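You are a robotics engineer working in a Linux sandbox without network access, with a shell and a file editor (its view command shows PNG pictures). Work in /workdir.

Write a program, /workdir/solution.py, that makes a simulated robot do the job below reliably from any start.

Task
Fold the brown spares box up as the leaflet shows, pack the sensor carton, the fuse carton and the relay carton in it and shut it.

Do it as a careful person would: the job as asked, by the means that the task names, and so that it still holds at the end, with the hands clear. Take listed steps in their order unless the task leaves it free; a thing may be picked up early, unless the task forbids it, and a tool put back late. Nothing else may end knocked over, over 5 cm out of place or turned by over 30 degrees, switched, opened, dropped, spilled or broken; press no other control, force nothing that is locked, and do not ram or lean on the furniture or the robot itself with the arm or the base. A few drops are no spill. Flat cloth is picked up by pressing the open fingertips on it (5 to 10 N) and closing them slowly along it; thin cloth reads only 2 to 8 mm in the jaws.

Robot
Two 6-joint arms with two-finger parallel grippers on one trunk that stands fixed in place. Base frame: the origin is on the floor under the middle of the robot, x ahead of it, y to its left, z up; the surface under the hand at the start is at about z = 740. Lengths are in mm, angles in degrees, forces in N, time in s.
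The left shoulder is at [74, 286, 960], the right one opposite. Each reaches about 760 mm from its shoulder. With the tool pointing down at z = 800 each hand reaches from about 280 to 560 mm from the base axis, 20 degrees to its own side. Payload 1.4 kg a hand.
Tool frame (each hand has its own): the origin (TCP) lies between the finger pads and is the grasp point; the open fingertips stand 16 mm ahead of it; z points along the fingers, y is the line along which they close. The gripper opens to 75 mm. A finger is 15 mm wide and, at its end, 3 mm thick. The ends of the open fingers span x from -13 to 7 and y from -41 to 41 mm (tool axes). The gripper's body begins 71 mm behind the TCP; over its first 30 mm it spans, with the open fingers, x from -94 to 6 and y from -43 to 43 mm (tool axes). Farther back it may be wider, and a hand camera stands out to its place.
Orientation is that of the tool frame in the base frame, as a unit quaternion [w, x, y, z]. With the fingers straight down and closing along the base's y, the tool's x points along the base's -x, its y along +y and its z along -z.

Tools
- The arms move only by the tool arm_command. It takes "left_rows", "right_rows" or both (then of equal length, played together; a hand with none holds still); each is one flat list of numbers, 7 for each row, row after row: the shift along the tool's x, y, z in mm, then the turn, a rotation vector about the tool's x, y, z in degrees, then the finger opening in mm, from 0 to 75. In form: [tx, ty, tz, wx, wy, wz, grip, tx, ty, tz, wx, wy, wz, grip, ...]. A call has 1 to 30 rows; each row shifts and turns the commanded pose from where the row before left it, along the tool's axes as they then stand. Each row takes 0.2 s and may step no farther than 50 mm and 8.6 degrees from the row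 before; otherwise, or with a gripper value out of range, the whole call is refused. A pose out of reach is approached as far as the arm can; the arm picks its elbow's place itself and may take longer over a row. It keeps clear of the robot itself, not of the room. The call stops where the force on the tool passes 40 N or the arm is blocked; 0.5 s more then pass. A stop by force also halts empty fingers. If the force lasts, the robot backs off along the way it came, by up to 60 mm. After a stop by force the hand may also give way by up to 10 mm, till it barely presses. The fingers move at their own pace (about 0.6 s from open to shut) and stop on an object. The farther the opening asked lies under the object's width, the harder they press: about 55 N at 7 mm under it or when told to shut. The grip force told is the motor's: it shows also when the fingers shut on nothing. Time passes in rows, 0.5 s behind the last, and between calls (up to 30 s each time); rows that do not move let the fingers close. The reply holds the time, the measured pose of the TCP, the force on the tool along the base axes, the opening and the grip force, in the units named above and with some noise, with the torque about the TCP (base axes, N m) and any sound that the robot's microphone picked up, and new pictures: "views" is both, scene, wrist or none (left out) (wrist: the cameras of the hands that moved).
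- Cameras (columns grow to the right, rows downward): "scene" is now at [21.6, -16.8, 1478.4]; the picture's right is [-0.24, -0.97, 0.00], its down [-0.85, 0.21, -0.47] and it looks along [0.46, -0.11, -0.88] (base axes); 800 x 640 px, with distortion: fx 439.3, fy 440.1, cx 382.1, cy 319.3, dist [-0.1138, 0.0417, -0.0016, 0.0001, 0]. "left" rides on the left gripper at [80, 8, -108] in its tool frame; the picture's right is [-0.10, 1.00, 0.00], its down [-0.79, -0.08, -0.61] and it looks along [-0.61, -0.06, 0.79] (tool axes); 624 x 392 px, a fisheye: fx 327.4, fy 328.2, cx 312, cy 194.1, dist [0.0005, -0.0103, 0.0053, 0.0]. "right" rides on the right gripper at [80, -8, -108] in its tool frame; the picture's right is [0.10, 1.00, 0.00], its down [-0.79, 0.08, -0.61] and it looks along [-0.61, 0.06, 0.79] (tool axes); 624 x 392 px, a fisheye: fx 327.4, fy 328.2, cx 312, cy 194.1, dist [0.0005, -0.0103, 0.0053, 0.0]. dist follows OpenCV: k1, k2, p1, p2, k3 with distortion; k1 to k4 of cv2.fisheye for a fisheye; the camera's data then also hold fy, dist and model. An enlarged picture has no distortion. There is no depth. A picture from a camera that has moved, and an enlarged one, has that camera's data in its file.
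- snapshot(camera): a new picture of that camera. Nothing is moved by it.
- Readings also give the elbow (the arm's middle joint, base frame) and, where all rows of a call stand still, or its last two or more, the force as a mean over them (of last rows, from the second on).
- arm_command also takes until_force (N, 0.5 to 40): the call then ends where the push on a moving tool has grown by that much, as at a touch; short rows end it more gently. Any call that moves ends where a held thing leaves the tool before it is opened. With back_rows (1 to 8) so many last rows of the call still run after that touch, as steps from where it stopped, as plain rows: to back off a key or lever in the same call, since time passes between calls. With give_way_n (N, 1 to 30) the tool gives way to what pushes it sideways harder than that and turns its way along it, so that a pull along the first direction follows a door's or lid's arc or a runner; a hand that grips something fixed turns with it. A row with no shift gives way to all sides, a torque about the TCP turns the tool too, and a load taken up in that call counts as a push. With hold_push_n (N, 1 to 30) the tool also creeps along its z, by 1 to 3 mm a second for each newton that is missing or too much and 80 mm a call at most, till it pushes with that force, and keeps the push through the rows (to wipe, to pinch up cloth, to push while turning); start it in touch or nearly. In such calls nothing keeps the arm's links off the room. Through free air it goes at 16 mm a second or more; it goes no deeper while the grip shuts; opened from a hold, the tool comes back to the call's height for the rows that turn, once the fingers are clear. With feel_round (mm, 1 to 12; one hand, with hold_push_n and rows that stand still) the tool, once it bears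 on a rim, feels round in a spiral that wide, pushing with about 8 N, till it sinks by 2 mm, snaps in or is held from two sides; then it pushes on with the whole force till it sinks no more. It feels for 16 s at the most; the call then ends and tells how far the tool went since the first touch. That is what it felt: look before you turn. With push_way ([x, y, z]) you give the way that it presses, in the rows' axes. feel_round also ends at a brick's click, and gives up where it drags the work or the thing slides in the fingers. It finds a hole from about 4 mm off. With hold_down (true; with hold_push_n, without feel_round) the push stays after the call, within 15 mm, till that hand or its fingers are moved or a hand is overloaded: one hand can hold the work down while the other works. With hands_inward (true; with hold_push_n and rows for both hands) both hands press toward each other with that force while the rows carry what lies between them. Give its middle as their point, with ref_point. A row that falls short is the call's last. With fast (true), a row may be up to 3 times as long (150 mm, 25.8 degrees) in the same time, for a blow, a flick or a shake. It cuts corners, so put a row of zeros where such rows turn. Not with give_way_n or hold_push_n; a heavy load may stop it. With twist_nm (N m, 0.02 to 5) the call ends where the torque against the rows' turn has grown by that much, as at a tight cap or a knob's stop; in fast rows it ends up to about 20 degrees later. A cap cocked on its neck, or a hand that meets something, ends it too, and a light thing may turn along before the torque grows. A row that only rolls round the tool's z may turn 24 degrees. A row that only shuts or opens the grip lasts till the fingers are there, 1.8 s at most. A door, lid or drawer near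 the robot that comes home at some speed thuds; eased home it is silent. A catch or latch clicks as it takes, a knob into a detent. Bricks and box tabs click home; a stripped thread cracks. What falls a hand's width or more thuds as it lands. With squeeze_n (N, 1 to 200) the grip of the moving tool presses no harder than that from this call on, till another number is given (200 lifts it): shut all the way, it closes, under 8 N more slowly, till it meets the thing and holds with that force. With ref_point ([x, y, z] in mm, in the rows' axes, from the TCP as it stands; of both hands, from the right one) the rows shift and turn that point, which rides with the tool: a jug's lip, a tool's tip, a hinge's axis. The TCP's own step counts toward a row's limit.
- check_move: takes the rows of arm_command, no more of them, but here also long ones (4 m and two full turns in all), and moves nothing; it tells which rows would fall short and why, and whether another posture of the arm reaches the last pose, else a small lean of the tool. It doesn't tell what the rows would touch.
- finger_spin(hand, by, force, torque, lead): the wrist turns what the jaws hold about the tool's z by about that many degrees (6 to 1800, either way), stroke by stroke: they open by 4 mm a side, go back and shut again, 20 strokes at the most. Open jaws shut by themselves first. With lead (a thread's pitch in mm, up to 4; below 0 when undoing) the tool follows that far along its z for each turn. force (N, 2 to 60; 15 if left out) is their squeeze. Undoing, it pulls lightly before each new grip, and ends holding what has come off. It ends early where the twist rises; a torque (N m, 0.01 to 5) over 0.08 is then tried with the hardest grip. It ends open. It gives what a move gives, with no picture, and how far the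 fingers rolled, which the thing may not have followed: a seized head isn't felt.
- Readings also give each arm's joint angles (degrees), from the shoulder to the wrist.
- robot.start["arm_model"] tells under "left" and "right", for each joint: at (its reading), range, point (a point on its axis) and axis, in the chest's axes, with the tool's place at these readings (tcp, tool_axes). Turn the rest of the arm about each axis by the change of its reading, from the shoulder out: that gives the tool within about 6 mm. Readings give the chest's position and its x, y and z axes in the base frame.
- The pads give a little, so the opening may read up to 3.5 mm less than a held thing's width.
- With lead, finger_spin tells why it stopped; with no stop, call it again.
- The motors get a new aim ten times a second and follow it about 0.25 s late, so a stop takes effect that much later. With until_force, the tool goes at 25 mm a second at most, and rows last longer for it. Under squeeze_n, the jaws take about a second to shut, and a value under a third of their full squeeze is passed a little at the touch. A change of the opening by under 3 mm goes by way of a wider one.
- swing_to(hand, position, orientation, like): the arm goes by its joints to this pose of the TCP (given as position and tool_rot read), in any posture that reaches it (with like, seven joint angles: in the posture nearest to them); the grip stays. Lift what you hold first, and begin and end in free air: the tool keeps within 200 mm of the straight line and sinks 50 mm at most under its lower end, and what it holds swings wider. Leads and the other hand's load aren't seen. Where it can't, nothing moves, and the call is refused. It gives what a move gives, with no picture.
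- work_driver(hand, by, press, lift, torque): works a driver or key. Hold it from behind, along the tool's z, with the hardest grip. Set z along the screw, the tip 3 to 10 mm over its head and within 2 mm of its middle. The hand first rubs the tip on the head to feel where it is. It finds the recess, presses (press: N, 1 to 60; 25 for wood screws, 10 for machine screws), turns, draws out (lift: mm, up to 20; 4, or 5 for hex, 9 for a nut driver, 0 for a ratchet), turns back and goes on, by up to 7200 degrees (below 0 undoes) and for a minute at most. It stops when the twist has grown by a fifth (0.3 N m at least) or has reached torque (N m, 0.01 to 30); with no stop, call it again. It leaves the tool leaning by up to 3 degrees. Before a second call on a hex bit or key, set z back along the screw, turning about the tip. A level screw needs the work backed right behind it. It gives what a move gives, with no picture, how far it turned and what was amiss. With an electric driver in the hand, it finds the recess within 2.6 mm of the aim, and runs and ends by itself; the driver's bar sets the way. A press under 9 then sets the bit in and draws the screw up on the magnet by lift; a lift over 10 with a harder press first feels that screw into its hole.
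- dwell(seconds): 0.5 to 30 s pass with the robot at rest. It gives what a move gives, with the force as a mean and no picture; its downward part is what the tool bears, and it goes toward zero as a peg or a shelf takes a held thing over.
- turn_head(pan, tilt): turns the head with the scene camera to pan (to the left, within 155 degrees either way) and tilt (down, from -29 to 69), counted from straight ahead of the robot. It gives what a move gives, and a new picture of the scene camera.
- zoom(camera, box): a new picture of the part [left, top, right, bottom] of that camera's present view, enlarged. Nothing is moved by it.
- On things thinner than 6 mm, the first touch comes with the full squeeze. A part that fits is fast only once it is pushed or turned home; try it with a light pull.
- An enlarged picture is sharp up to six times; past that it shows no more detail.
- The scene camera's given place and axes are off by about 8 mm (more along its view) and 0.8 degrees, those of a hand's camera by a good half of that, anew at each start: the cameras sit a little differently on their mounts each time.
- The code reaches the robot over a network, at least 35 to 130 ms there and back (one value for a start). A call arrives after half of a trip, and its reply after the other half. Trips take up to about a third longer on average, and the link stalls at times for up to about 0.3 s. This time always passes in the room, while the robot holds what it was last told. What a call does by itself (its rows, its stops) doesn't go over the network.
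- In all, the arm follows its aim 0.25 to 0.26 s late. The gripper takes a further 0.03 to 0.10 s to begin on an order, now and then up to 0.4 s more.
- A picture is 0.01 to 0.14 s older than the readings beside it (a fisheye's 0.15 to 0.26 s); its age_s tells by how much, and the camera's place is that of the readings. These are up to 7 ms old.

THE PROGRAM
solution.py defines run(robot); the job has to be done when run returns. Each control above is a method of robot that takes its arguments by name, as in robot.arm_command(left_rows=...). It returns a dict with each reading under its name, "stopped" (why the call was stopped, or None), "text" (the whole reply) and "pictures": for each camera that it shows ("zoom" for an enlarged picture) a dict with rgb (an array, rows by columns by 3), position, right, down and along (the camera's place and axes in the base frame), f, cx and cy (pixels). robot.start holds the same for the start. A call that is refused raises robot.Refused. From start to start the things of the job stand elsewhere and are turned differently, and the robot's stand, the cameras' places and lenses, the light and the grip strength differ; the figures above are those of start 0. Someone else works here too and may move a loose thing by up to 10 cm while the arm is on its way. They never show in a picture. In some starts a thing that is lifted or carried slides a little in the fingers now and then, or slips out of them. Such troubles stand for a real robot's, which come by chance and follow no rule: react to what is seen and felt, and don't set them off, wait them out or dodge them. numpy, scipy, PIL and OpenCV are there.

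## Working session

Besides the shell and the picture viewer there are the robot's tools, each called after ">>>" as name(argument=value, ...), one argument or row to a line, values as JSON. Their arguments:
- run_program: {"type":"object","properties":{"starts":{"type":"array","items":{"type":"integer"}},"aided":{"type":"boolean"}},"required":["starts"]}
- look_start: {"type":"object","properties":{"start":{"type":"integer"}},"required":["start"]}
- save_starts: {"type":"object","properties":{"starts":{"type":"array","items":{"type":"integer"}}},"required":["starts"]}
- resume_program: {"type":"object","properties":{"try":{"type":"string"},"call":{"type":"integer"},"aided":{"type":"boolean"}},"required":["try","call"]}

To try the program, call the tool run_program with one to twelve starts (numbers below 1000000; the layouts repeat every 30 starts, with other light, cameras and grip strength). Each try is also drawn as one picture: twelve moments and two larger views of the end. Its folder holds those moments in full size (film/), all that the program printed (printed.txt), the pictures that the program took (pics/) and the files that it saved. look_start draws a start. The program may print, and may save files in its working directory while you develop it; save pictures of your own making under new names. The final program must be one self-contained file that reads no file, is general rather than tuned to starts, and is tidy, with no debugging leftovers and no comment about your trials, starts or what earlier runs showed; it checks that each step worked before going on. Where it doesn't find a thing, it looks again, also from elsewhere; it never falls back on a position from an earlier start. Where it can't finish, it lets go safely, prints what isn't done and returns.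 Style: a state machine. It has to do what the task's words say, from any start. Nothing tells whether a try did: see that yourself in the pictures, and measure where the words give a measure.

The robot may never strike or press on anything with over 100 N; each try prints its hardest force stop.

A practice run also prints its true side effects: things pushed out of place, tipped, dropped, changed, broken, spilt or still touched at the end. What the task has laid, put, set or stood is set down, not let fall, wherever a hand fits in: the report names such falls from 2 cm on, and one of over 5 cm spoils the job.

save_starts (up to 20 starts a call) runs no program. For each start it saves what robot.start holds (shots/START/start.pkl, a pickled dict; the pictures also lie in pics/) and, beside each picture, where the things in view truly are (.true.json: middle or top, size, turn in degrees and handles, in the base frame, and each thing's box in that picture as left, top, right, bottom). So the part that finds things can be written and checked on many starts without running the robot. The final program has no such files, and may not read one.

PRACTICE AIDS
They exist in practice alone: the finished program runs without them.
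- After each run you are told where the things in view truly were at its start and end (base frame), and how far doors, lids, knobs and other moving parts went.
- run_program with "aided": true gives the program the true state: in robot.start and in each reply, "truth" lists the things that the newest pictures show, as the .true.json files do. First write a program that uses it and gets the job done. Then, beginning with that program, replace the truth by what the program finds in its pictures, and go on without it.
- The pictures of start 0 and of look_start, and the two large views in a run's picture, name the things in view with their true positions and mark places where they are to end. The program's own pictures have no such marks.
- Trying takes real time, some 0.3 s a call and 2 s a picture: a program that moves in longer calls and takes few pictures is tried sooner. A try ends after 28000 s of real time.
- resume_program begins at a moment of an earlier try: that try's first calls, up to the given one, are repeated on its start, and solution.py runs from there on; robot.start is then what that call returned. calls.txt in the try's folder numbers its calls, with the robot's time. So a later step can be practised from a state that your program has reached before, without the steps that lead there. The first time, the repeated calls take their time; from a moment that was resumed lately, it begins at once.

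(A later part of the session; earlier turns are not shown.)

```bash
cd /workdir && ls
```

```text
cam.py
ck.sh
d.sh
dry.py
e1.py
e2.py
e3.py
e4.py
e5.py
e6.py
e7.py
e7_066.py
e8.py
e9.py
geo.py
kin.py
kin2.py
lib0.py
lib1.py
lib2.py
m.sh
mont.py
pics
rect.py
resume.txt
runs
shots
solution.py
start0
stop.txt
summ.py
t.py
```

```bash
cd /workdir && cat lib1.py lib2.py
```

```text
import numpy as np, json, pickle, time, cv2
from scipy.spatial.transform import Rotation as Rot
np.set_printoptions(precision=1,suppress=True,linewidth=200)
def quat(R):
    x,y,z,w=Rot.from_matrix(R).as_quat(); return [w,x,y,z]
def mat(q): return Rot.from_quat([q[1],q[2],q[3],q[0]]).as_matrix()
def rot(ax,a): return Rot.from_euler(ax,a,degrees=True).as_matrix()
def rotvec(R): return Rot.from_matrix(R).as_rotvec(degrees=True)
D=np.diag([-1.,1,-1])
def down(yaw=0): return rot('z',yaw)@D
SH={'left':np.array([60.,300,960]),'right':np.array([60.,-300,960])}
def fk(h,q):
    """q: base yaw (about +z), three pitches, wrist swing, roll; degrees"""
    R=rot('z',q[0]); p=SH[h]+R@[20,0,0]
    R=R@rot('y',q[1]); p=p+R@[0,0,264]
    R=R@rot('y',q[2]-90); p=p+R@[245,0,60]
    R=R@rot('y',q[3]); p=p+R@[74,0,0]
    R=R@rot('z',q[4])@rot('x',q[5])@rot('y',90)
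    return p+R@[44,0,166.3],R
def ik(h,p,R):
    w=p-R@[44,0,166.3]-SH[h]
    q0=np.degrees(np.arctan2(w[1],w[0]))
    pitch,q4,q5=Rot.from_matrix(rot('z',-q0)@R@rot('y',-90)).as_euler('YZX',degrees=True)
    if pitch<-90: pitch+=360
    r=np.hypot(w[0],w[1])-20-74*np.cos(np.radians(pitch)); z=w[2]+74*np.sin(np.radians(pitch))
    a,b,d=264,np.hypot(245,60),np.hypot(r,z)
    q1=np.degrees(np.arctan2(r,z)-np.arccos(np.clip((a*a+d*d-b*b)/(2*a*d),-1,1)))
    q2=180+np.degrees(np.arctan2(60,245)-np.arccos(np.clip((a*a+b*b-d*d)/(2*a*b),-1,1)))
    return np.array([q0,q1,q2,pitch+90-q1-q2,q4,q5])
BAND={'left':np.array([.45,1.0,.85,.9,.85,.85]),'right':np.array([.33,1.0,.85,.9,.85,.85])}
BIAS={'left':np.array([-.08,.14,.15,.08,.1,0]),'right':np.array([.05,.3,-.12,.33,0,0])}
KP=np.array([85,85,90,25,22,10])
LO=np.array([-148,-88,2,-88,-88,-118]);HI=np.array([148,118,175,88,88,118])
def jac(h,q,ahead=0):
    p,R=fk(h,q); J=np.zeros((6,6))
    for j in range(6):
        p1,R1=fk(h,q+np.eye(6)[j]*.01); J[:3,j]=(p1-p+ahead*(R1-R)[:,2])/1000/np.radians(.01); J[3:,j]=rotvec(R1@R.T)/.01
    return J
class Bot:
    def __init__(s,robot):
        s.r=robot; s.last=robot.start; s.p={}; s.R={}; s.g={}; s.cp={}; s.cR={}; s.dir={}; s.log=[]; s.F={}; s.n=0
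        for h in SH: s.sync(h); s.g[h]=s.last[h+'_grip_width'] if s.last[h+'_gripper_force']<5 else 0
        s.cam=robot.start['pictures'].get('scene'); s.Bc=np.array([0,0,0.]); s.BR=np.eye(3); s.ang={}
        if s.last.get('truth'): s.truth(s.last); s.frame()
    def sync(s,h):
        s.cp[h]=s.p[h]=s.pos(h); s.cR[h]=s.R[h]=s.rot(h); s.dir[h]=np.zeros(6); s.F[h]=np.zeros(3)
    def pos(s,h): return np.array(s.last[h+'_position'])
    def rot(s,h): return mat(s.last[h+'_tool_rot'])
    def tip(s,h): return s.pos(h)+16*s.rot(h)[:,2]
    def ctip(s,h): return s.p[h]+16*s.R[h][:,2]
    def inb(s,p): return s.BR.T@(p-s.Bc)
    def go(s,left=None,right=None,step=25,turn=6,tag='',free=True,**kw):
        """way points (tip,R,grip) for each hand, box frame"""
        W={h:w for h,w in (('left',left),('right',right)) if w is not None}
        W={h:([w] if isinstance(w,tuple) else w) for h,w in W.items()}
        rows={h:[] for h in W}
        qp={h:ik(h,s.p[h],s.R[h]) for h in W}
        for i in range(max(len(w) for w in W.values())):
            n=1; T={}
            for h,w in W.items():
                t,R,g,*F=w[min(i,len(w)-1)]; F=s.BR@F[0] if F else (s.F[h] if t is None else np.zeros(3))
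                R=s.R[h] if R is None else s.BR@R; g=s.g[h] if g is None else g
                t=s.ctip(h) if t is None else s.B(*t)
                rv=rotvec(s.R[h].T@R)
                n=max(n,int(np.ceil(np.linalg.norm(t-s.ctip(h))/step)),int(np.ceil(np.linalg.norm(rv)/turn)))
                T[h]=(s.ctip(h),t,s.R[h].copy(),rv,s.g[h],g,s.F[h],F); n=max(n,int(np.ceil(np.linalg.norm(F-s.F[h])/8)))
            for k in range(1,n+1):
                C={}
                for h,(t0,t,R0,rv,g0,g,F0,F) in T.items():
                    R=R0@Rot.from_rotvec(rv*k/n,degrees=True).as_matrix(); p=t0+(t-t0)*k/n-16*R[:,2]
                    q=ik(h,p,R); dq=q-qp[h]; qp[h]=q
                    if (q<LO).any() or (q>HI).any(): k%4==1 and print('   LIMIT',h,q)
                    s.dir[h]=np.clip(s.dir[h]+dq/.12,-1,1)
                    s.F[h]=F0+(F-F0)*k/n; e=np.degrees(jac(h,q,16)[:3].T@s.F[h]/KP) if s.F[h].any() else 0
                    C[h]=fk(h,q+e+BAND[h]*s.dir[h]-BIAS[h]); s.p[h]=p; s.R[h]=R; s.g[h]=g0+(g-g0)*k/n
                m=max(max(int(np.linalg.norm(C[h][0]-s.cp[h])/49.5),int(np.linalg.norm(rotvec(s.cR[h].T@C[h][1]))/8.5)) for h in C)+1
                for h,(p,R) in C.items():
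                    rv=rotvec(s.cR[h].T@R)/m; d=(p-s.cp[h])/m
                    for _ in range(m):
                        rows[h].append([*(s.cR[h].T@d),*rv,min(75,max(0,s.g[h]))]); s.cp[h]=s.cp[h]+d; s.cR[h]=s.cR[h]@Rot.from_rotvec(rv,degrees=True).as_matrix()
        N=len(next(iter(rows.values())))
        for a in range(0,N,30):
            k=dict(kw)
            if a+30<N: k.pop('views',None)
            s.last=s.r.arm_command(**{h+'_rows':[float(x) for r in rows[h][a:a+30] for x in r] for h in rows},**k); s.n+=1
            s.extra()
            if s.last['stopped']:
                for h in rows: s.sync(h)
                s.show('stop',rows); raise RuntimeError('stop')
        s.log.append({h:(ik(h,s.cp[h],s.cR[h]),ik(h,s.pos(h),s.rot(h)),s.dir[h].copy(),tag,s.last[h+'_force']+s.last[h+'_torque']) for h in rows})
        s.show(tag,rows)
        return s.last
    def extra(s):
        for l in s.last['text'].split('\n'):
            if not l.startswith(('t:','left_','right_','chest','head','stops so','left joints','right joints')): print('   !',l[:300])
    def show(s,tag,hs=('left','right')):
        if tag is None: return
        for h in hs:
            print(f"{s.n} {tag:6s} t{s.last['t']} {h[0]} tip",s.inb(s.tip(h)),'err',s.BR.T@(s.tip(h)-s.ctip(h)),'F',s.BR.T@np.array(s.last[h+'_force']),'g',s.last[h+'_grip_width'])
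        if s.last.get('truth') and s.last.get('pictures'): s.truth(s.last)
    def truth(s,r):
        o=[]
        for t in r['truth']:
            n=t['name'].replace('brown spares box','').strip()
            if n=='': s.box=t; o.append(f"box {t['centre']} {t['yaw']} tilt {t['tilt']}")
            elif 'now' in t: k=''.join(w[0] for w in n.split()).upper(); s.ang[k]=t['now']; o+=[k+f"={t['now']:.0f}"]*(abs(t['now']-s.__dict__.setdefault('said',{}).get(k,0))>1.5); s.said[k]=t['now'] if abs(t['now']-s.said.get(k,0))>1.5 else s.said.get(k,0)
        o=' '.join(sorted(o)).replace('.0','')
        if o!=getattr(s,'lo',''): print('      ',o)
        s.lo=o
    def frame(s):
        s.Bc=np.array([*s.box['centre'][:2],740.]); s.BR=rot('z',s.box['yaw'])
    def B(s,x,y,z): return s.Bc+s.BR@np.array([x,y,z],float)
    def zoom(s,P=(0,0,0),half=90):
        c=s.cam; d=s.B(*P)-c['position']; x=d@c['right']/(d@c['along']); y=d@c['down']/(d@c['along']); r2=x*x+y*y; k=1+c['dist'][0]*r2+c['dist'][1]*r2*r2
        u=c['cx']+c['f']*x*k; v=c['cy']+c['fy']*y*k
        r=s.r.zoom(camera='scene',box=[int(max(0,u-half*1.25)),int(max(0,v-half)),int(min(800,u+half*1.25)),int(min(640,v+half))]); s.n+=1
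        if r.get('truth'): s.truth(r)
        return r
def ori(face,lean=0,toward=None):
    """box frame; face: heading of the tool's -x (90 = away from robot); the tip leans by lean toward heading 'toward'"""
    toward=face if toward is None else toward
    return rot('z',toward)@rot('y',-lean)@rot('z',face-toward)@D
STILL=(None,None,None)
def at(P,R,g,loc,F=None):
    """way point that puts the tool point loc (from the middle of the tips) at P"""
    t=np.array(P,float)-R@np.array(loc,float)
    return (t,R,g) if F is None else (t,R,g,F)
def tilt(face,ax,ay):
    """tip leans by ay toward +y, then by ax toward +x, all before the turn from face 180"""
    return rot('z',face-180)@rot('y',-ax)@rot('x',ay)@ori(180)
def project(c,P):
    d=np.asarray(P,float)-c['position']; X,Y,Z=d@c['right'],d@c['down'],d@c['along']
    m=c.get('model'); k=c.get('dist')
    if m=='fisheye':
        r=np.hypot(X,Y)+1e-9; t=np.arctan2(r,Z); t2=t*t; s=t*(1+t2*(k[0]+t2*(k[1]+t2*(k[2]+t2*k[3]))))/r; x,y=X*s,Y*s
    else:
        x,y=X/Z,Y/Z
        if m:
            r2=x*x+y*y; s=1+r2*(k[0]+r2*(k[1]+r2*k[4])); x,y=x*s+2*k[2]*x*y+k[3]*(r2+2*x*x),y*s+k[2]*(r2+2*y*y)+2*k[3]*x*y
    return np.stack([c['cx']+c['f']*x,c['cy']+c.get('fy',c['f'])*y],-1)
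def tipzoom(b,h,y,half=32):
    s=1 if h=='left' else -1
    c=dict(position=np.array([80,8*s,-108]),right=np.array([-.1*s,1,0]),down=np.array([-.79,-.08*s,-.61]),along=np.array([-.61,-.06*s,.79]),f=327,cx=312,cy=194,model='fisheye',dist=[0,0,0,0])
    u,v=project(c,[5,y,14]); r=b.r.zoom(camera=h,box=[int(u-half*1.6),int(v-half),int(u+half*1.6),int(v+half)]); b.n+=1
    if r.get('truth'): b.truth(r)
def mirror(pts): return [(-x,y) for x,y in pts[::-1]]
def sym(pts): return pts+mirror(pts)
PANELS={'F':(None,(0,0),0,sym([(101.5,-71.5),(101.5,71.5)])),
 'FW':('F',(0,-71.5),270,sym([(102.5,-109.7),(102.5,-71.5)])),
 'WT':('FW',(0,-109.7),270,sym([(98.5,-116.4),(98.5,-109.7)])),
 'IW':('WT',(0,-116.4),270,sym([(96,-152.5),(98.5,-116.4)])),
 'BW':('F',(0,71.5),90,sym([(101,71.5),(101,109.8)])),
 'L':('BW',(0,109.8),90,sym([(97,109.8),(97,242.7)])),
 'LF':('L',(0,242.7),90,sym([(91.5,242.7),(80,273)]))}
for _n,_s in (('R',1),('L',-1)):
    _m=(lambda p:p) if _s>0 else mirror
    PANELS[_n+'S']=('F',(101.5*_s,0),90-90*_s,_m([(101.5,-68.2),(139.8,-68.2),(139.8,68.2),(101.5,68.2)]))
    PANELS[_n+'FE']=(_n+'S',(0,-68.2),270,_m([(104.5,-116.5),(128.5,-116.5),(138.5,-96.5),(138.5,-68.2),(104.5,-68.2)]))
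    PANELS[_n+'BE']=(_n+'S',(0,68.2),90,_m([(104.5,68.2),(138.5,68.2),(138.5,94),(128.5,114),(104.5,114)]))
    PANELS[_n+'LW']=('L',(97*_s,0),90-90*_s,_m([(97,116),(108,120),(119,132),(127,148),(127,224),(97,236)]))
def head(a): return np.array([np.cos(np.radians(a)),np.sin(np.radians(a)),0])
def about(p,axis,a):
    T=np.eye(4); T[:3,:3]=Rot.from_rotvec(np.array(axis,float)*a,degrees=True).as_matrix(); T[:3,3]=p-T[:3,:3]@p; return T
def shift(*p):
    T=np.eye(4); T[:3,3]=p; return T
def panel(n,ang):
    par,piv,out,_=PANELS[n]
    return np.eye(4) if par is None else panel(par,ang)@about(np.array([*piv,1.5]),head(out-90),ang.get(n,0))
def pinch(T,x,y,heading,up,g=0,F=None,back=0):
    """tips at (x,y) of a panel, tool z along heading in its plane, tool y along up*normal"""
    z=head(heading); yy=np.array([0,0,up*1.]); R=T[:3,:3]@np.stack([np.cross(yy,z),yy,z],1)
    t=(T@[x,y,1.5,1])[:3]-back*R[:,2]
    return (t,R,g) if F is None else (t,R,g,F)
def span(a,b,d): return np.linspace(a,b,int(np.ceil(abs(b-a)/d))+1)[1:]
HAND={1:'right',-1:'left'}; NM={1:'R',-1:'L'}
def mir(s,w):
    """a way point of the right hand, mirrored for the left when s<0"""
    if isinstance(w,list): return [mir(s,x) for x in w]
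    if s>0: return w
    M=np.diag([-1.,1,1]); t,R,g,*F=w
    return (None if t is None else M@t,None if R is None else M@R@np.diag([1.,-1,1]),g,*[M@f for f in F])
def go(b,s,a=None,o=None,**kw):
    return b.go(**{HAND[k*s]:mir(s,w) for k,w in ((1,a),(-1,o)) if w is not None},**kw)
def stages(robot,L):
    b=Bot(robot); i0=0; stop=open('/workdir/stop.txt').read().split()
    if robot.start.get('t',1)>0:
        f=open('/workdir/resume.txt').read().strip(); b.__dict__.update(pickle.load(open(f,'rb'))); i0=[s.__name__ for s in L].index(f.split('ck_')[1][:-4])+1
    for st in L[i0:]:
        print('==',st.__name__)
        try: st(b)
        except RuntimeError as e: print('FAILED',e); return
        b.go(left=[STILL],tag=None)
        pickle.dump({k:v for k,v in b.__dict__.items() if k not in('r','last','log')},open(f'ck_{st.__name__}.pkl','wb')); open('ck.txt','a').write(f"{st.__name__} {b.last['t']}\n")
        if st.__name__ in stop: break
```

```bash
cd /workdir && cat e7.py; cat ck.sh d.sh m.sh; cat dry.py
```

```text
def look(b,tag='look'):
    b.go(left=[STILL],right=[STILL],tag=None,views='both'); b.truth(b.last); b.frame()
def cs(a): return np.cos(np.radians(a)),np.sin(np.radians(a))
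def need(ok,why):
    if not ok and 'Fake' not in str(type(ROBOT[0])): raise RuntimeError(why)
ROBOT=[None]
def drag(b):
    for k in range(6):
        look(b); c,R0=b.Bc,b.BR; b.Bc,b.BR=np.array([400,0,740.]),rot('z',-90)
        turn=-rotvec(b.BR.T@R0)[2]; C0=b.inb(c+R0@[0,45,3]); C1=np.array([0,45,3.])
        if abs(turn)<4 and np.linalg.norm(C1-C0)<12: break
        turn/=np.ceil(abs(turn)/70+1e-6); n=int(max(np.linalg.norm(C1-C0)/12,abs(turn)/5))+2
        P={HAND[s]:[C0+(C1-C0)*u+s*88*head(turn*(u-.5)) for u in np.linspace(0,1,n+1)] for s in (1,-1)}; R={HAND[s]:ori(90,15,90+40*s) for s in (1,-1)}
        b.go(**{h:[(P[h][0]+[0,0,z],R[h],0) for z in (70,15,0)]+[(P[h][0],R[h],0,[0,0,-10])] for h in P},tag=None)
        off={h:b.inb(b.tip(h))-P[h][0] for h in P}
        b.go(**{h:[(q,R[h],0,5*(q-p)/(np.linalg.norm(q-p)+.2)-[0,0,10]) for p,q in zip(P[h],P[h][1:])] for h in P},tag=None)
        for _ in range(3):
            e={h:(P[h][-1]+off[h]-b.inb(b.tip(h)))*[1,1,0] for h in P}; print('   e',*e.values())
            if max(map(np.linalg.norm,e.values()))<4: break
            b.go(**{h:[(None,None,None,b.BR.T@b.F[h]+.4*e[h]),STILL] for h in P},tag=None)
        b.go(**{HAND[s]:[(None,None,None,[0,0,-10]),(None,None,None,[0,0,0]),(P[HAND[s]][-1]+[0,0,30],None,0),([150*s,30,70],None,0)] for s in (1,-1)},tag=None)
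    b.frame()
def crease1(b,s=-1):
  for g,lean,N in ((70,6,15),(0,12,17),(70,8,13),(0,16,17)):
    H=ori(90,30,0); X=139.8; Y=35; P=[-120,Y,3]; R=rot('y',lean)@rot('x',2)@ori(90); h=HAND[s]
    def A(P,F=None): return at(P,R,g,(0,-g/2,0),F)
    def w(a,N=N,r=237):
        c,n=cs(a); T=min(a*.2,2); return A([r*c-101.5,Y,r*n],[-N*c-T*n,0,-N*n+T*c])
    go(b,s,[A([X+10,Y,z]) for z in (40,15,8,3,0)]+[A([X+9,Y,0],[0,0,-6]),A([X+4,Y,0],[-2,0,-6]),A([X,Y,0],[-3,0,-6]),A([X-3,Y,0],[-8,0,-6]),A([X-4,Y,0],[-12,0,-6]),A([X-4,Y,0],[-N,0,-6])],[([-120,Y,40],H,0),([-120,Y,15],H,0),(P,H,0),(P,H,0,[0,0,-26]),(P,H,0,[5,0,-26])],tag=None)
    go(b,s,[A([X-4,Y,0],[-N,0,-f]) for f in (5,4,3,2,1,0)]+[w(a) for a in [*span(0,3,.5),*span(3,17,.8)]],tag='a17',views='wrist')
    if b.box['tilt']>5: go(b,s,[w(a) for a in span(17,40,1)],tag='a40',views='wrist')
    ok=b.box['tilt']>5
    if ok: go(b,s,[w(a) for a in span(40,4,2)]+[w(3,6),w(3,0,250)],[STILL]*19+[(P,H,0),([-120,Y,30],H,0)],tag=None)
    go(b,s,A([X,Y,50]),[([-120,Y,20],H,0),([-150,Y,50],H,0)],tag=None); look(b)
    if ok: break
def crease2(b,s=1):
    H=ori(90,30,0); Y=35; R=ori(90,35,180); P=[-120,Y,3]
    go(b,s,[([152,Y,30],R,0),([152,Y,10],R,0),([152,Y,0],R,0),([152,Y,0],R,0,[0,0,-4])],[([-120,Y,30],H,0),([-120,Y,12],H,0),(P,H,0),(P,H,0,[0,0,-20])],tag=None)
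    def w(a,r):
        c,n=cs(a); return ([r*c-101.5,Y,r*n],R,0)
    go(b,s,[([x,Y,0],R,0,[0,0,-4]) for x in span(152,124,5)]+[w(a,226) for a in [0,*span(0,6,1),*span(6,40,2.5)]],tag='up',views='wrist')
    go(b,s,[w(40,226)]*4+[w(a,226) for a in span(40,3,4)]+[([150,Y,8],R,0),([155,Y,40],R,0)],[STILL]*14+[(P,H,0),([-130,Y,40],H,0)],tag=None); look(b); need(b.ang.get('LS',0)>4,'LS')
def press(P,R,f,top=60):
    P=np.array(P,float); return [(P+[0,0,z],R,0) for z in (top,14,8,3,0)]+[(P,R,0,[0,0,-4]),(P,R,0,[0,0,-f])]
def unpress(P,R,top=60):
    P=np.array(P,float); return [(P,R,0),(P+[0,0,top],R,0)]
def side(b,s):
    Y=10; R=ori(90,33,180); R0=ori(90,50,180); H=ori(90,28,0); P=[-15,10,3]
    def w(a,r,N,T):
        c,n=cs(a); return ([101.5+r*c+3*n,Y,max(0,1.5+r*n-3*c)],ori(90,np.interp(a,[20,100],[50,33]),180),0,[-N*c-T*n,0,-N*n+T*c])
    go(b,s,press([152,Y,0],R0,3,40),press(P,H,25,50),tag=None)
    go(b,s,[([x,Y,0],R0,0,[0,0,-3]) for x in span(152,132,4)]+[([132,Y,0],R0,0,[-f,0,-2]) for f in (1,2,3,4,5)]+[w(a,29,np.interp(a,[20,70],[5,0]),np.interp(a,[4,25],[0,6])) for a in span(0,70,4)],tag='70',views='wrist')
    go(b,s,[w(a,29,0,np.interp(a,[90,160],[7,20])) for a in span(70,160,6)],tag='150',views='wrist')
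    b.r.dwell(seconds=5); go(b,s,[STILL],tag='held',views='wrist')
    go(b,s,[w(a,29,0,np.interp(a,[90,160],[0,11])) for a in span(160,70,14)]+[([130,Y,70],R,0)],tag='rel',views='wrist')
    go(b,s,None,unpress(P,H,70),tag=None); look(b); need(b.ang.get(NM[s]+'S',0)>60,'side')
def side_r(b): side(b,1)
def side_l(b): side(b,-1)
def ears(b,s,which=((1,85,150),(-1,225,150)),a0=-60):
    H=ori(90,28,0); P=[-35,20,3]
    go(b,s,([135,90,70],ori(85,14,135),0),press(P,H,22,70),tag=None)
    for e,face,top in which:
        R=ori(face,14 if e>0 else 4,135); lead=(5,0,0) if e>0 else (-4,0,0)
        def w(a,z=None):
            c,n=cs(a); r=np.interp(a,[0,150],[38,31]); z=z or np.interp(a,[40,150],[10,25])
            return at([105-r*n+5*c,e*(68.2+r*c+5*n),z],R,0,lead)
        go(b,s,[w(a0,65),w(a0,30),w(a0)]+[w(a) for a in span(a0,top,9)]+[STILL]*8,tag='top',views='wrist')
        go(b,s,[w(a) for a in span(top,60,18)]+[w(60,65)],tag=None)
    go(b,s,([130,-20,90],ori(120),0),[(P,H,0),([-40,20,70],H,0),([-130,20,80],H,0)],tag=None); look(b)
def move(T,w):
    t,R,*r=w; return (T[:3,:3]@t+T[:3,3],T[:3,:3]@R,*r)
def crease_wall(b,e,top,s=1):
    R=ori(90,8+16*e); Q=np.array([101.5,9-9*e,18.]); H=rot('x',2+6*e)@ori(0,36); P=[-15,(94-3*e)*e,3]
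    go(b,s,[(Q+[0,0,60],R,40),(Q+[0,0,25],R,40),(Q,R,40),STILL,(Q,R,20),(Q,R,0),STILL],press(P,H,24,70),tag='grip',views='wrist')
    def w(a): return move(about(np.array([0,71.5*e,1.5]),[-e,0,0],a),(Q,R,0,[0,0,-min(a/4,5)*(e>0)]))
    go(b,s,[w(a) for a in span(0,top,3)]+[STILL]*5,tag='tilt',views='both')
    go(b,s,None,unpress(P,H,20)+[([-70,110*e,40],H,0),([-140,120*e,90],ori(50,20,0),0)],tag=None)
    go(b,s,[w(a) for a in span(top,0,4)],tag=None); b.Bc,b.BR=np.array([380-22*e,0,740.]),rot('z',-90)
    go(b,s,[(Q,R,0),STILL,(Q,R,30),STILL,(Q+[0,0,60],R,30)],tag=None); look(b)
def crease_f(b): crease_wall(b,-1,60)
def square(b):
    R=ori(90,25,180); w=[([128,-25,75],R,0),([125,-25,28],R,0)]+[([x,-25,28],R,0) for x in span(125,100,5)]+[([100,-25,28],R,0,[-f,0,0]) for f in (1,2,3,4,4,4,4,4,4,4,4,4)]+[([125,-25,28],R,0),([125,-25,80],R,0)]
    go(b,1,w,mir(-1,w),tag=None); look(b)
def roll(b,s=1):
    H=ori(90,28,10); P=[-35,12,3]; R=rot('y',18)@ori(180,2,90); X=35
    def A(y,z,g,F=(0,0)): return at([X,y,z],R,g,(0,-g/2,0),[0,*F])
    def up(a,F=3):
        c,n=cs(a); r=np.interp(a,[25,90],[82,65]); d=np.interp(a,[25,90],[14,2]); return A(-71.5-r*c-d*n,1.5+r*n-d*c,0,(F,0))
    go(b,s,[A(-160,80,0),A(-160,16,0)],press(P,H,28,70),tag=None)
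    def path(*K):
        K=np.array(K,float); return [A(y,z,g,(fy,fz)) for p,q in zip(K,K[1:]) for y,z,g,fy,fz in np.linspace(p,q,int(np.abs(q-p).max()/3.5)+2)[1:]]
    go(b,s,path((-160,16,0,0,0),(-140,18,0,0,0),(-128,28,0,2,0),(-112,43,0,3,0),(-95,56,0,3,0),(-73,65,0,3,0)),tag='up',views='wrist')
    go(b,s,path((-73,67,0,3,0),(-63,68,12,8,-1),(-54,66,24,9,-4),(-45,60,36,7,-8),(-40,52,48,3,-11),(-39,44,48,0,-12)),tag='90',views='wrist')
    go(b,s,path((-39,44,48,0,-12),(-41,36,48,-2,-12),(-46,28,48,-4,-13)),tag='120',views='wrist')
    go(b,s,path((-46,28,48,-4,-13),(-50,21,40,-5,-14),(-54,15,26,-5,-14)),tag='150',views='wrist')
    go(b,s,path((-54,15,26,-5,-14),(-63,14,10,0,-6))+[([X,-68,14],R,0,[0,0,-6])]*4,tag='shut',views='wrist')
    go(b,s,None,unpress(P,H,70)+[([-150,20,90],H,0)],tag=None)
    b.Bc,b.BR=np.array([345,0,740.]),rot('z',-90)
    go(b,s,[([X,-68,14],R,0)]+[([X,-68,14],R,36)]*3+[([X,-68,70],R,36),([140,0,90],ori(120,20),0)],tag=None); look(b); need(b.ang.get('IW',0)>75,'roll')
def seat(b):
    R=ori(90,10,180); P=[0,-69,41]
    go(b,1,press(P,R,25,50)+[STILL]*3,tag='seat',views='wrist')
    go(b,1,unpress(P,R,50)+[([140,0,90],ori(120,20),0)],tag=None); look(b)
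def crease_b(b): crease_wall(b,1,38)
def tuck(b,s,Y,PX,pitch,k=1):
    H=rot('x',pitch/2)@ori(90,44,0); P=np.array([PX,Y-8,3.])
    def R(l): return rot('x',np.interp(l,[-25,30],[pitch,5]))@ori(90,l,180)
    def path(*K):
        K=np.array(K,float); return [([x,Y,z],R(l),0,[fx*k,0,fz*k]) for p,q in zip(K,K[1:]) for x,z,l,fx,fz in np.linspace(p,q,int(np.abs((q-p)*[1,1,.5,3,2]).max()/3)+2)[1:]]
    go(b,s,[([150,Y,70],R(52),0),([150,Y,20],R(52),0)]+[([x,Y,9],R(52),0) for x in span(150,112,8)]+[([111,Y,z],R(52),0) for z in (6,3,0)]+[([111,Y,0],R(52),0,[-2,0,-3])],[(P+[0,0,90],H,0),(P+[0,0,60],H,0)],tag=None)
    go(b,s,None,[(P+[0,0,z-3],H,0,[0,0,-f]) for z,f in ((45,0),(36,0),(28,0),(22,2),(16,5),(10,8),(6,11),(3,14),(3,18),(3,22),(3,28))],tag=None)
    go(b,s,path((111,0,52,-2,-3),(113,7,52,-5,4),(111,15,50,-8,5),(106,17,42,-10,3)),[(P,H,0,[u*(k-1)*12,0,-28]) for u in span(0,1,.08)],tag='60',views='wrist')
    go(b,s,path((106,17,42,-10,3),(100,9,12,-11,0))+[STILL]*4,tag='90',views='wrist')
    def J(z,g,l=-3,F=(0,0)): return at([48,Y,z],R(l),g,(0,g/2,0),[F[0],0,F[1]])
    go(b,s,[([104,Y,10],R(12),0,[-5,0,0]),([135,Y,15],R(12),0),([140,Y,90],R(12),0)],tag=None)
    go(b,s,None,[(P+[0,0,z],H,0) for z in (0,12,27,90)]+[([-130,Y-30,100],H,0)],tag=None)
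    if k>1: return look(b)
    go(b,s,[J(85,75),J(50,75)]+[J(z,75) for z in (40,30,22,16,11,7,3)]+[J(3,75,F=(0,-4)),J(3,75,F=(0,-28))],tag='strad',views='wrist')
    def K(g): return J(3,g,np.interp(g,[26,34,42,52,68,75],[-7,-18,-23,-21,-5,-3]),(np.interp(g,[28,40,55,72],[-2,-7,-7,-2]),-28))
    go(b,s,[K(g) for g in span(75,47,3.2)],tag='close',views='wrist')
    go(b,s,[K(g) for g in span(47,26,3.2)],tag='flat',views='wrist')
    b.r.dwell(seconds=3); go(b,s,[STILL],tag='held',views='wrist')
    go(b,s,[J(3,28,-10,(0,-14)),J(3,40,-17,(0,-8)),J(3,60,-15),J(5,75,-12),J(20,75,-12),J(35,75,-12),J(80,75,-12),([130,Y,110],R(20),0)],tag=None); look(b)
def wing_r(b): tuck(b,1,188,10,24); need(b.ang.get('RLW',0)>75,'wing')
def wing_l(b): tuck(b,-1,188,10,24); need(b.ang.get('LLW',0)>75,'wing')
def turn(b):
    R=rot('x',8)@ori(90); Q=np.array([-101.5,10,18.])
    b.go(left=[(Q+[0,0,80],R,40),(Q+[0,0,25],R,40),(Q,R,40),STILL,(Q,R,20),(Q,R,0),STILL],right=([260,50,130],ori(90,30,180),0),tag=None); b.Bc,b.BR=np.array([390,110,740.]),rot('z',-182)
    b.go(left=[(Q+[0,0,3],R,0),(Q,R,0),STILL,(Q,R,30),STILL,(Q+[0,0,70],R,30),([0,-30,110],ori(180,30,90),0)],tag=None); look(b)
def sideways(b,y=0): b.keep=(b.Bc,b.BR); b.Bc=b.B(0,y,0); b.BR=b.BR@rot('z',90)
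def flap(b): sideways(b,242.7-97); tuck(b,1,-15,62,5,1.3); need(b.ang.get('LF',0)>40,'flap')
def lidpt(a,s,d=0,bw=None):
    bw=min(a,90) if bw is None else bw
    p=panel('L',{'BW':bw,'L':a-bw})@[0,109.8+s,1.5-d,1]; return np.array([p[1],0,p[2]])
def lift(b):
    sideways(b); H=ori(90,27,0); P=[-12,-20,3]
    def w(a): return (lidpt(a,np.interp(a,[20,70],[120,105]),3),ori(90,np.interp(a,[30,120],[62,20]),180),0,[0,0,0] if a<14 else [-2.5*cs(a)[1],0,2.5*cs(a)[0]])
    R=w(0)[1]
    go(b,1,[([290,0,90],R,0),([285,0,22],R,0),([260,0,18],R,0),w(7)],press(P,H,24,80),tag='under',views='wrist')
    go(b,1,[w(a) for a in span(7,90,3)],tag='90',views='both')
    go(b,1,[w(a) for a in span(90,108,3)]+[STILL]*15,tag='up',views='both')
    go(b,1,[w(a)[:3] for a in span(108,50,8)]+[([240,0,150],None,0)],tag=None); go(b,1,None,unpress(P,H,60)+[([-120,0,100],H,0)],tag=None); look(b)
def shove(b):
    sideways(b); R=ori(90); Q=np.array([-68,0,16.])
    b.go(left=[(Q+[0,0,70],R,40),(Q+[0,0,30],R,40),(Q,R,40),STILL,(Q,R,20),(Q,R,6),STILL],right=([340,0,200],ori(135,20,180),0),tag=None); b.Bc,b.BR=np.array([390,-20,740.]),rot('z',-90)
    b.keep=(b.Bc,b.BR@rot('z',-90)); b.go(left=[(Q+[0,0,2],R,6),STILL,(Q,R,36),STILL,(Q+[0,0,50],R,36),([-130,0,110],ori(90,30,0),0)],tag=None); look(b)
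def shut(b):
    sideways(b); H=ori(90,35,0); P=[-80,0,0]; bw,l=b.ang.get('BW',46),b.ang.get('L',10)
    def w(a,off=0):
        k=np.interp(a,[bw+l,115],[bw,90]); lean=np.interp(a,[70,115,140,156],[-8,2,18,44]); c,n=cs(min(48+lean,180-a))
        t=lidpt(a,133,2,k)+np.interp(a,[130,156],[45,68])*np.array([c,0,-n])+[4,0,off]; f=np.interp(a,[bw+l,120],[0,4])
        return (t,ori(np.interp(a,[140,156],[180,100]),lean,180),0,[-f*n,0,-f*c])
    go(b,1,[w(bw+l,30),w(bw+l,10)],[([-100,0,70],H,0)]+press(P,H,12,30),tag='hook')
    go(b,1,[w(a) for a in span(bw+l,156,3)],tag='156',views='both')
def guide(b):
    b.frame(); sideways(b); K=ori(90,18,180); Q=np.array([80,-12,0.])
    def G(a,lf,F=(0,0),up=0,wide=0,r=21):
        c,n=cs(lf); i=lidpt(a,100,2); o=lidpt(a,133+r*c+1.5*n,1.5*c-r*n); d=i-o; g=np.linalg.norm(d)+wide
        return at(i+[0,0,up],ori(90,np.degrees(np.arctan2(d[2],d[0])),0),g,(0,-g/2,0),[F[0],0,F[1]])
    go(b,1,None,[([-82,0,2],None,0),([-125,0,40],None,0),([-115,0,115],ori(90,15,0),0),G(160,50,up=40,wide=12),G(160,50,up=15,wide=12),G(160,50,(0,-1),up=7,wide=12),G(160,50,(0,-3),wide=12)],tag='over',views='both')
    go(b,1,[([45,0,85],None,0),([105,-12,70],K,0),(Q+[18,0,20],K,0),(Q+[12,0,6],K,0),(Q+[6,0,5],K,0),(Q+[0,0,4],K,0),(Q,K,0),(Q,K,0,[0,0,-20])],[STILL],tag='back',views='both')
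    go(b,1,[STILL]*3+[(Q,K,0,[-14*u,0,-20]) for u in span(0,1,.07)],[G(160,50,(0,-3),wide=w) for w in (8,4,0)]+[G(160+3*u,50+55*u,(16*u,-3-2*u)) for u in span(0,1,.07)],tag='push',views='both')
    go(b,1,[STILL],[G(a,105,(16,-5)) for a in span(163,172,1)],tag='in',views='both')
    go(b,1,[(Q,K,0,[-14*u,0,-20]) for u in span(1,0,.2)],[G(172,105,(16*u,-5),wide=8*(1-u)) for u in span(1,0,.2)],tag='free',views='both')
    def Dn(a,F,up=0): return at(lidpt(a,104,2)+[0,0,up],ori(90,-8,0),40,(0,-20,0),[0,0,-F])
    go(b,1,[STILL],[Dn(174,6),Dn(177,10),Dn(180,14),Dn(180,20),STILL,STILL],tag='down',views='both'); print(b.last.get('heard'))
    go(b,1,[(Q,K,0),(Q+[8,0,4],K,0),(Q+[40,0,60],K,0)],[STILL],tag='off',views='both')
    go(b,1,None,[Dn(180,0),Dn(180,0,10),Dn(180,0,30),Dn(180,0,60),([-110,0,120],ori(90,20,0),0)],tag=None); look(b); b.r.dwell(seconds=20); look(b)
def again(b): ears(b,1,((1,85,156),),30); ears(b,-1,((1,85,156),),30)
def ears_r(b): ears(b,1)
def ears_l(b): ears(b,-1)
def run(robot): ROBOT[0]=robot; stages(robot,[drag,crease1,crease2,side_r,side_l,ears_r,ears_l,crease_f,square,roll,seat,again,crease_b,wing_r,wing_l,turn,flap,lift,shove,shut,guide])
#!/bin/bash
# ck.sh stop [run stage]: build solution.py; with run+stage print the call to resume from
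cd /workdir; cat lib1.py lib2.py ${EXP:-e7.py} > solution.py; echo $1 > stop.txt
if [ -n "$2" ]; then R=$(ls -d runs/$2*); echo /workdir/$R/ck_$3.pkl > resume.txt; T=$(grep "^$3 " $R/ck.txt | cut -d' ' -f2); echo $R $(grep " $T s arm" $R/calls.txt); fi
#!/bin/bash
python3 dry.py ${2:-400} 0 -90 | sed 's/==/\n==/g' | sed -n "/== $1/,\$p" | grep -oE '== .*|LIMIT.*|##.*' | awk '/^==/{st=$0;n=0;m=0;next} /LIMIT/{if(n++%6==0)print st,$0} /##/{if(m++<3)print st,$0}'
#!/bin/bash
# m.sh cols width first count [pattern] : montage of last run's pictures
R=${RUN:-$(ls -d runs/* | tail -1)}; python3 mont.py a $1 $2 $(ls $R/pics/*${5}*.png | grep -v /000_ | tail -n +$3 | head -$4)
import sys,pickle,numpy as np
from scipy.spatial import cKDTree
src=open('solution.py').read(); G={}; exec(src,G)
Rot=G['Rot']
def cloud(g):
    P=[]
    for z in np.arange(0,88,6):
        x0=np.interp(z,[0,40,54,62,88],[-4,-40,-60,-92,-92]); t=np.interp(z,[0,27,65,88],[1.7,7,23,23])
        for x in np.linspace(x0,7,8):
            for s in(1,-1): P+=[(x,s*g/2,-z),(x,s*(g/2+t),-z)]
    for x in np.linspace(-94,6,10):
        for y in np.linspace(-43,43,9): P+=[(x,y,-88),(x,y,-104)]
    for a in np.arange(0,6.3,.4):
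        for z in np.arange(104,215,10): r=29 if z<155 else 38; P+=[(-44+r*np.cos(a),r*np.sin(a),-z)]
    P+=[(80+x,y,-126+z) for x in(-14,14) for y in(-16,16) for z in(-14,14)]+[(x,0,-125) for x in range(-10,70,10)]
    return np.array(P)+[0,0,16]
_u=np.random.default_rng(0).normal(size=(60,3)); _u/=np.linalg.norm(_u,axis=1)[:,None]
def links(h,p,R):
    q=G['ik'](h,p,R); rot=G['rot']; A=rot('z',q[0]); e=G['SH'][h]+A@[20,0,0]; A=A@rot('y',q[1]); e=e+A@[0,0,264]; A=A@rot('y',q[2]-90); w=e+A@[245,0,60]; A=A@rot('y',q[3]); k=w+A@[74,0,0]
    return np.vstack([c+r*_u for c,r in ((k,42),(k+A@[0,0,40],42),(w,50),((w+k)/2,45),(w*.8+e*.2,42),(w*.6+e*.4,42))])
class Fake:
    class Refused(Exception): pass
    def __init__(s,n,pose):
        s.start=pickle.load(open(f'shots/{n}/start.pkl','rb')); s.start['truth']=[dict(name='brown spares box',centre=[*pose[:2],741],yaw=pose[2],tilt=0)]
        s.st=dict(s.start); s.st['stopped']=None; s.st['text']='t:'
    def arm_command(s,left_rows=None,right_rows=None,**k):
        rows={h:np.reshape(r,(-1,7)) for h,r in(('left',left_rows),('right',right_rows)) if r}; dm=1e9; zm=1e9; xm=1e9
        for i in range(len(next(iter(rows.values())))):
            C={}
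            for h in('left','right'):
                p=np.array(s.st[h+'_position']); R=G['mat'](s.st[h+'_tool_rot'])
                if h in rows:
                    r=rows[h][i]; p=p+R@r[:3]; R=R@Rot.from_rotvec(r[3:6],degrees=True).as_matrix(); s.st[h+'_position']=list(p); x,y,z,w=Rot.from_matrix(R).as_quat(); s.st[h+'_tool_rot']=[w,x,y,z]; s.st[h+'_grip_width']=round(r[6],1)
                c=cloud(s.st[h+'_grip_width']); C[h]=c@R.T+p; zm=min(zm,C[h][c[:,2]<-30,2].min()-740); lo=C[h][C[h][:,2]<930]; xm=min(xm,lo[:,0].min() if len(lo) else 1e9)
                C[h]=np.vstack([C[h],links(h,p,R)])
            dm=min(dm,cKDTree(C['left']).query(C['right'])[0].min()); s.st['t']=round(s.st['t']+.2,1)
        s.st['t']=round(s.st['t']+.6,1)
        if dm<25 or zm<8 or xm<180: print(f'   ## t{s.st["t"]} hands {dm:.0f} table {zm:.0f} xmin {xm:.0f}')
        return dict(s.st)
    def dwell(s,seconds): s.st['t']+=seconds; return dict(s.st)
    def __getattr__(s,n): return lambda **k:dict(s.st)
import os; a=sys.argv[1:]; f=Fake(9,[float(x) for x in a] or [382,-9,-100]); os.chdir('/tmp')
G['Bot'].show=lambda s,tag,hs=0: tag and print('  ',tag,s.last['t'],end=';')
_fr=G['Bot'].frame
def fr(s):
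    if not s.Bc.any(): _fr(s)
    if 'keep' in s.__dict__: s.Bc,s.BR=s.__dict__.pop('keep')
G['Bot'].frame=fr
G['KP']=G['KP']*1000
G['run'](f); print()
```

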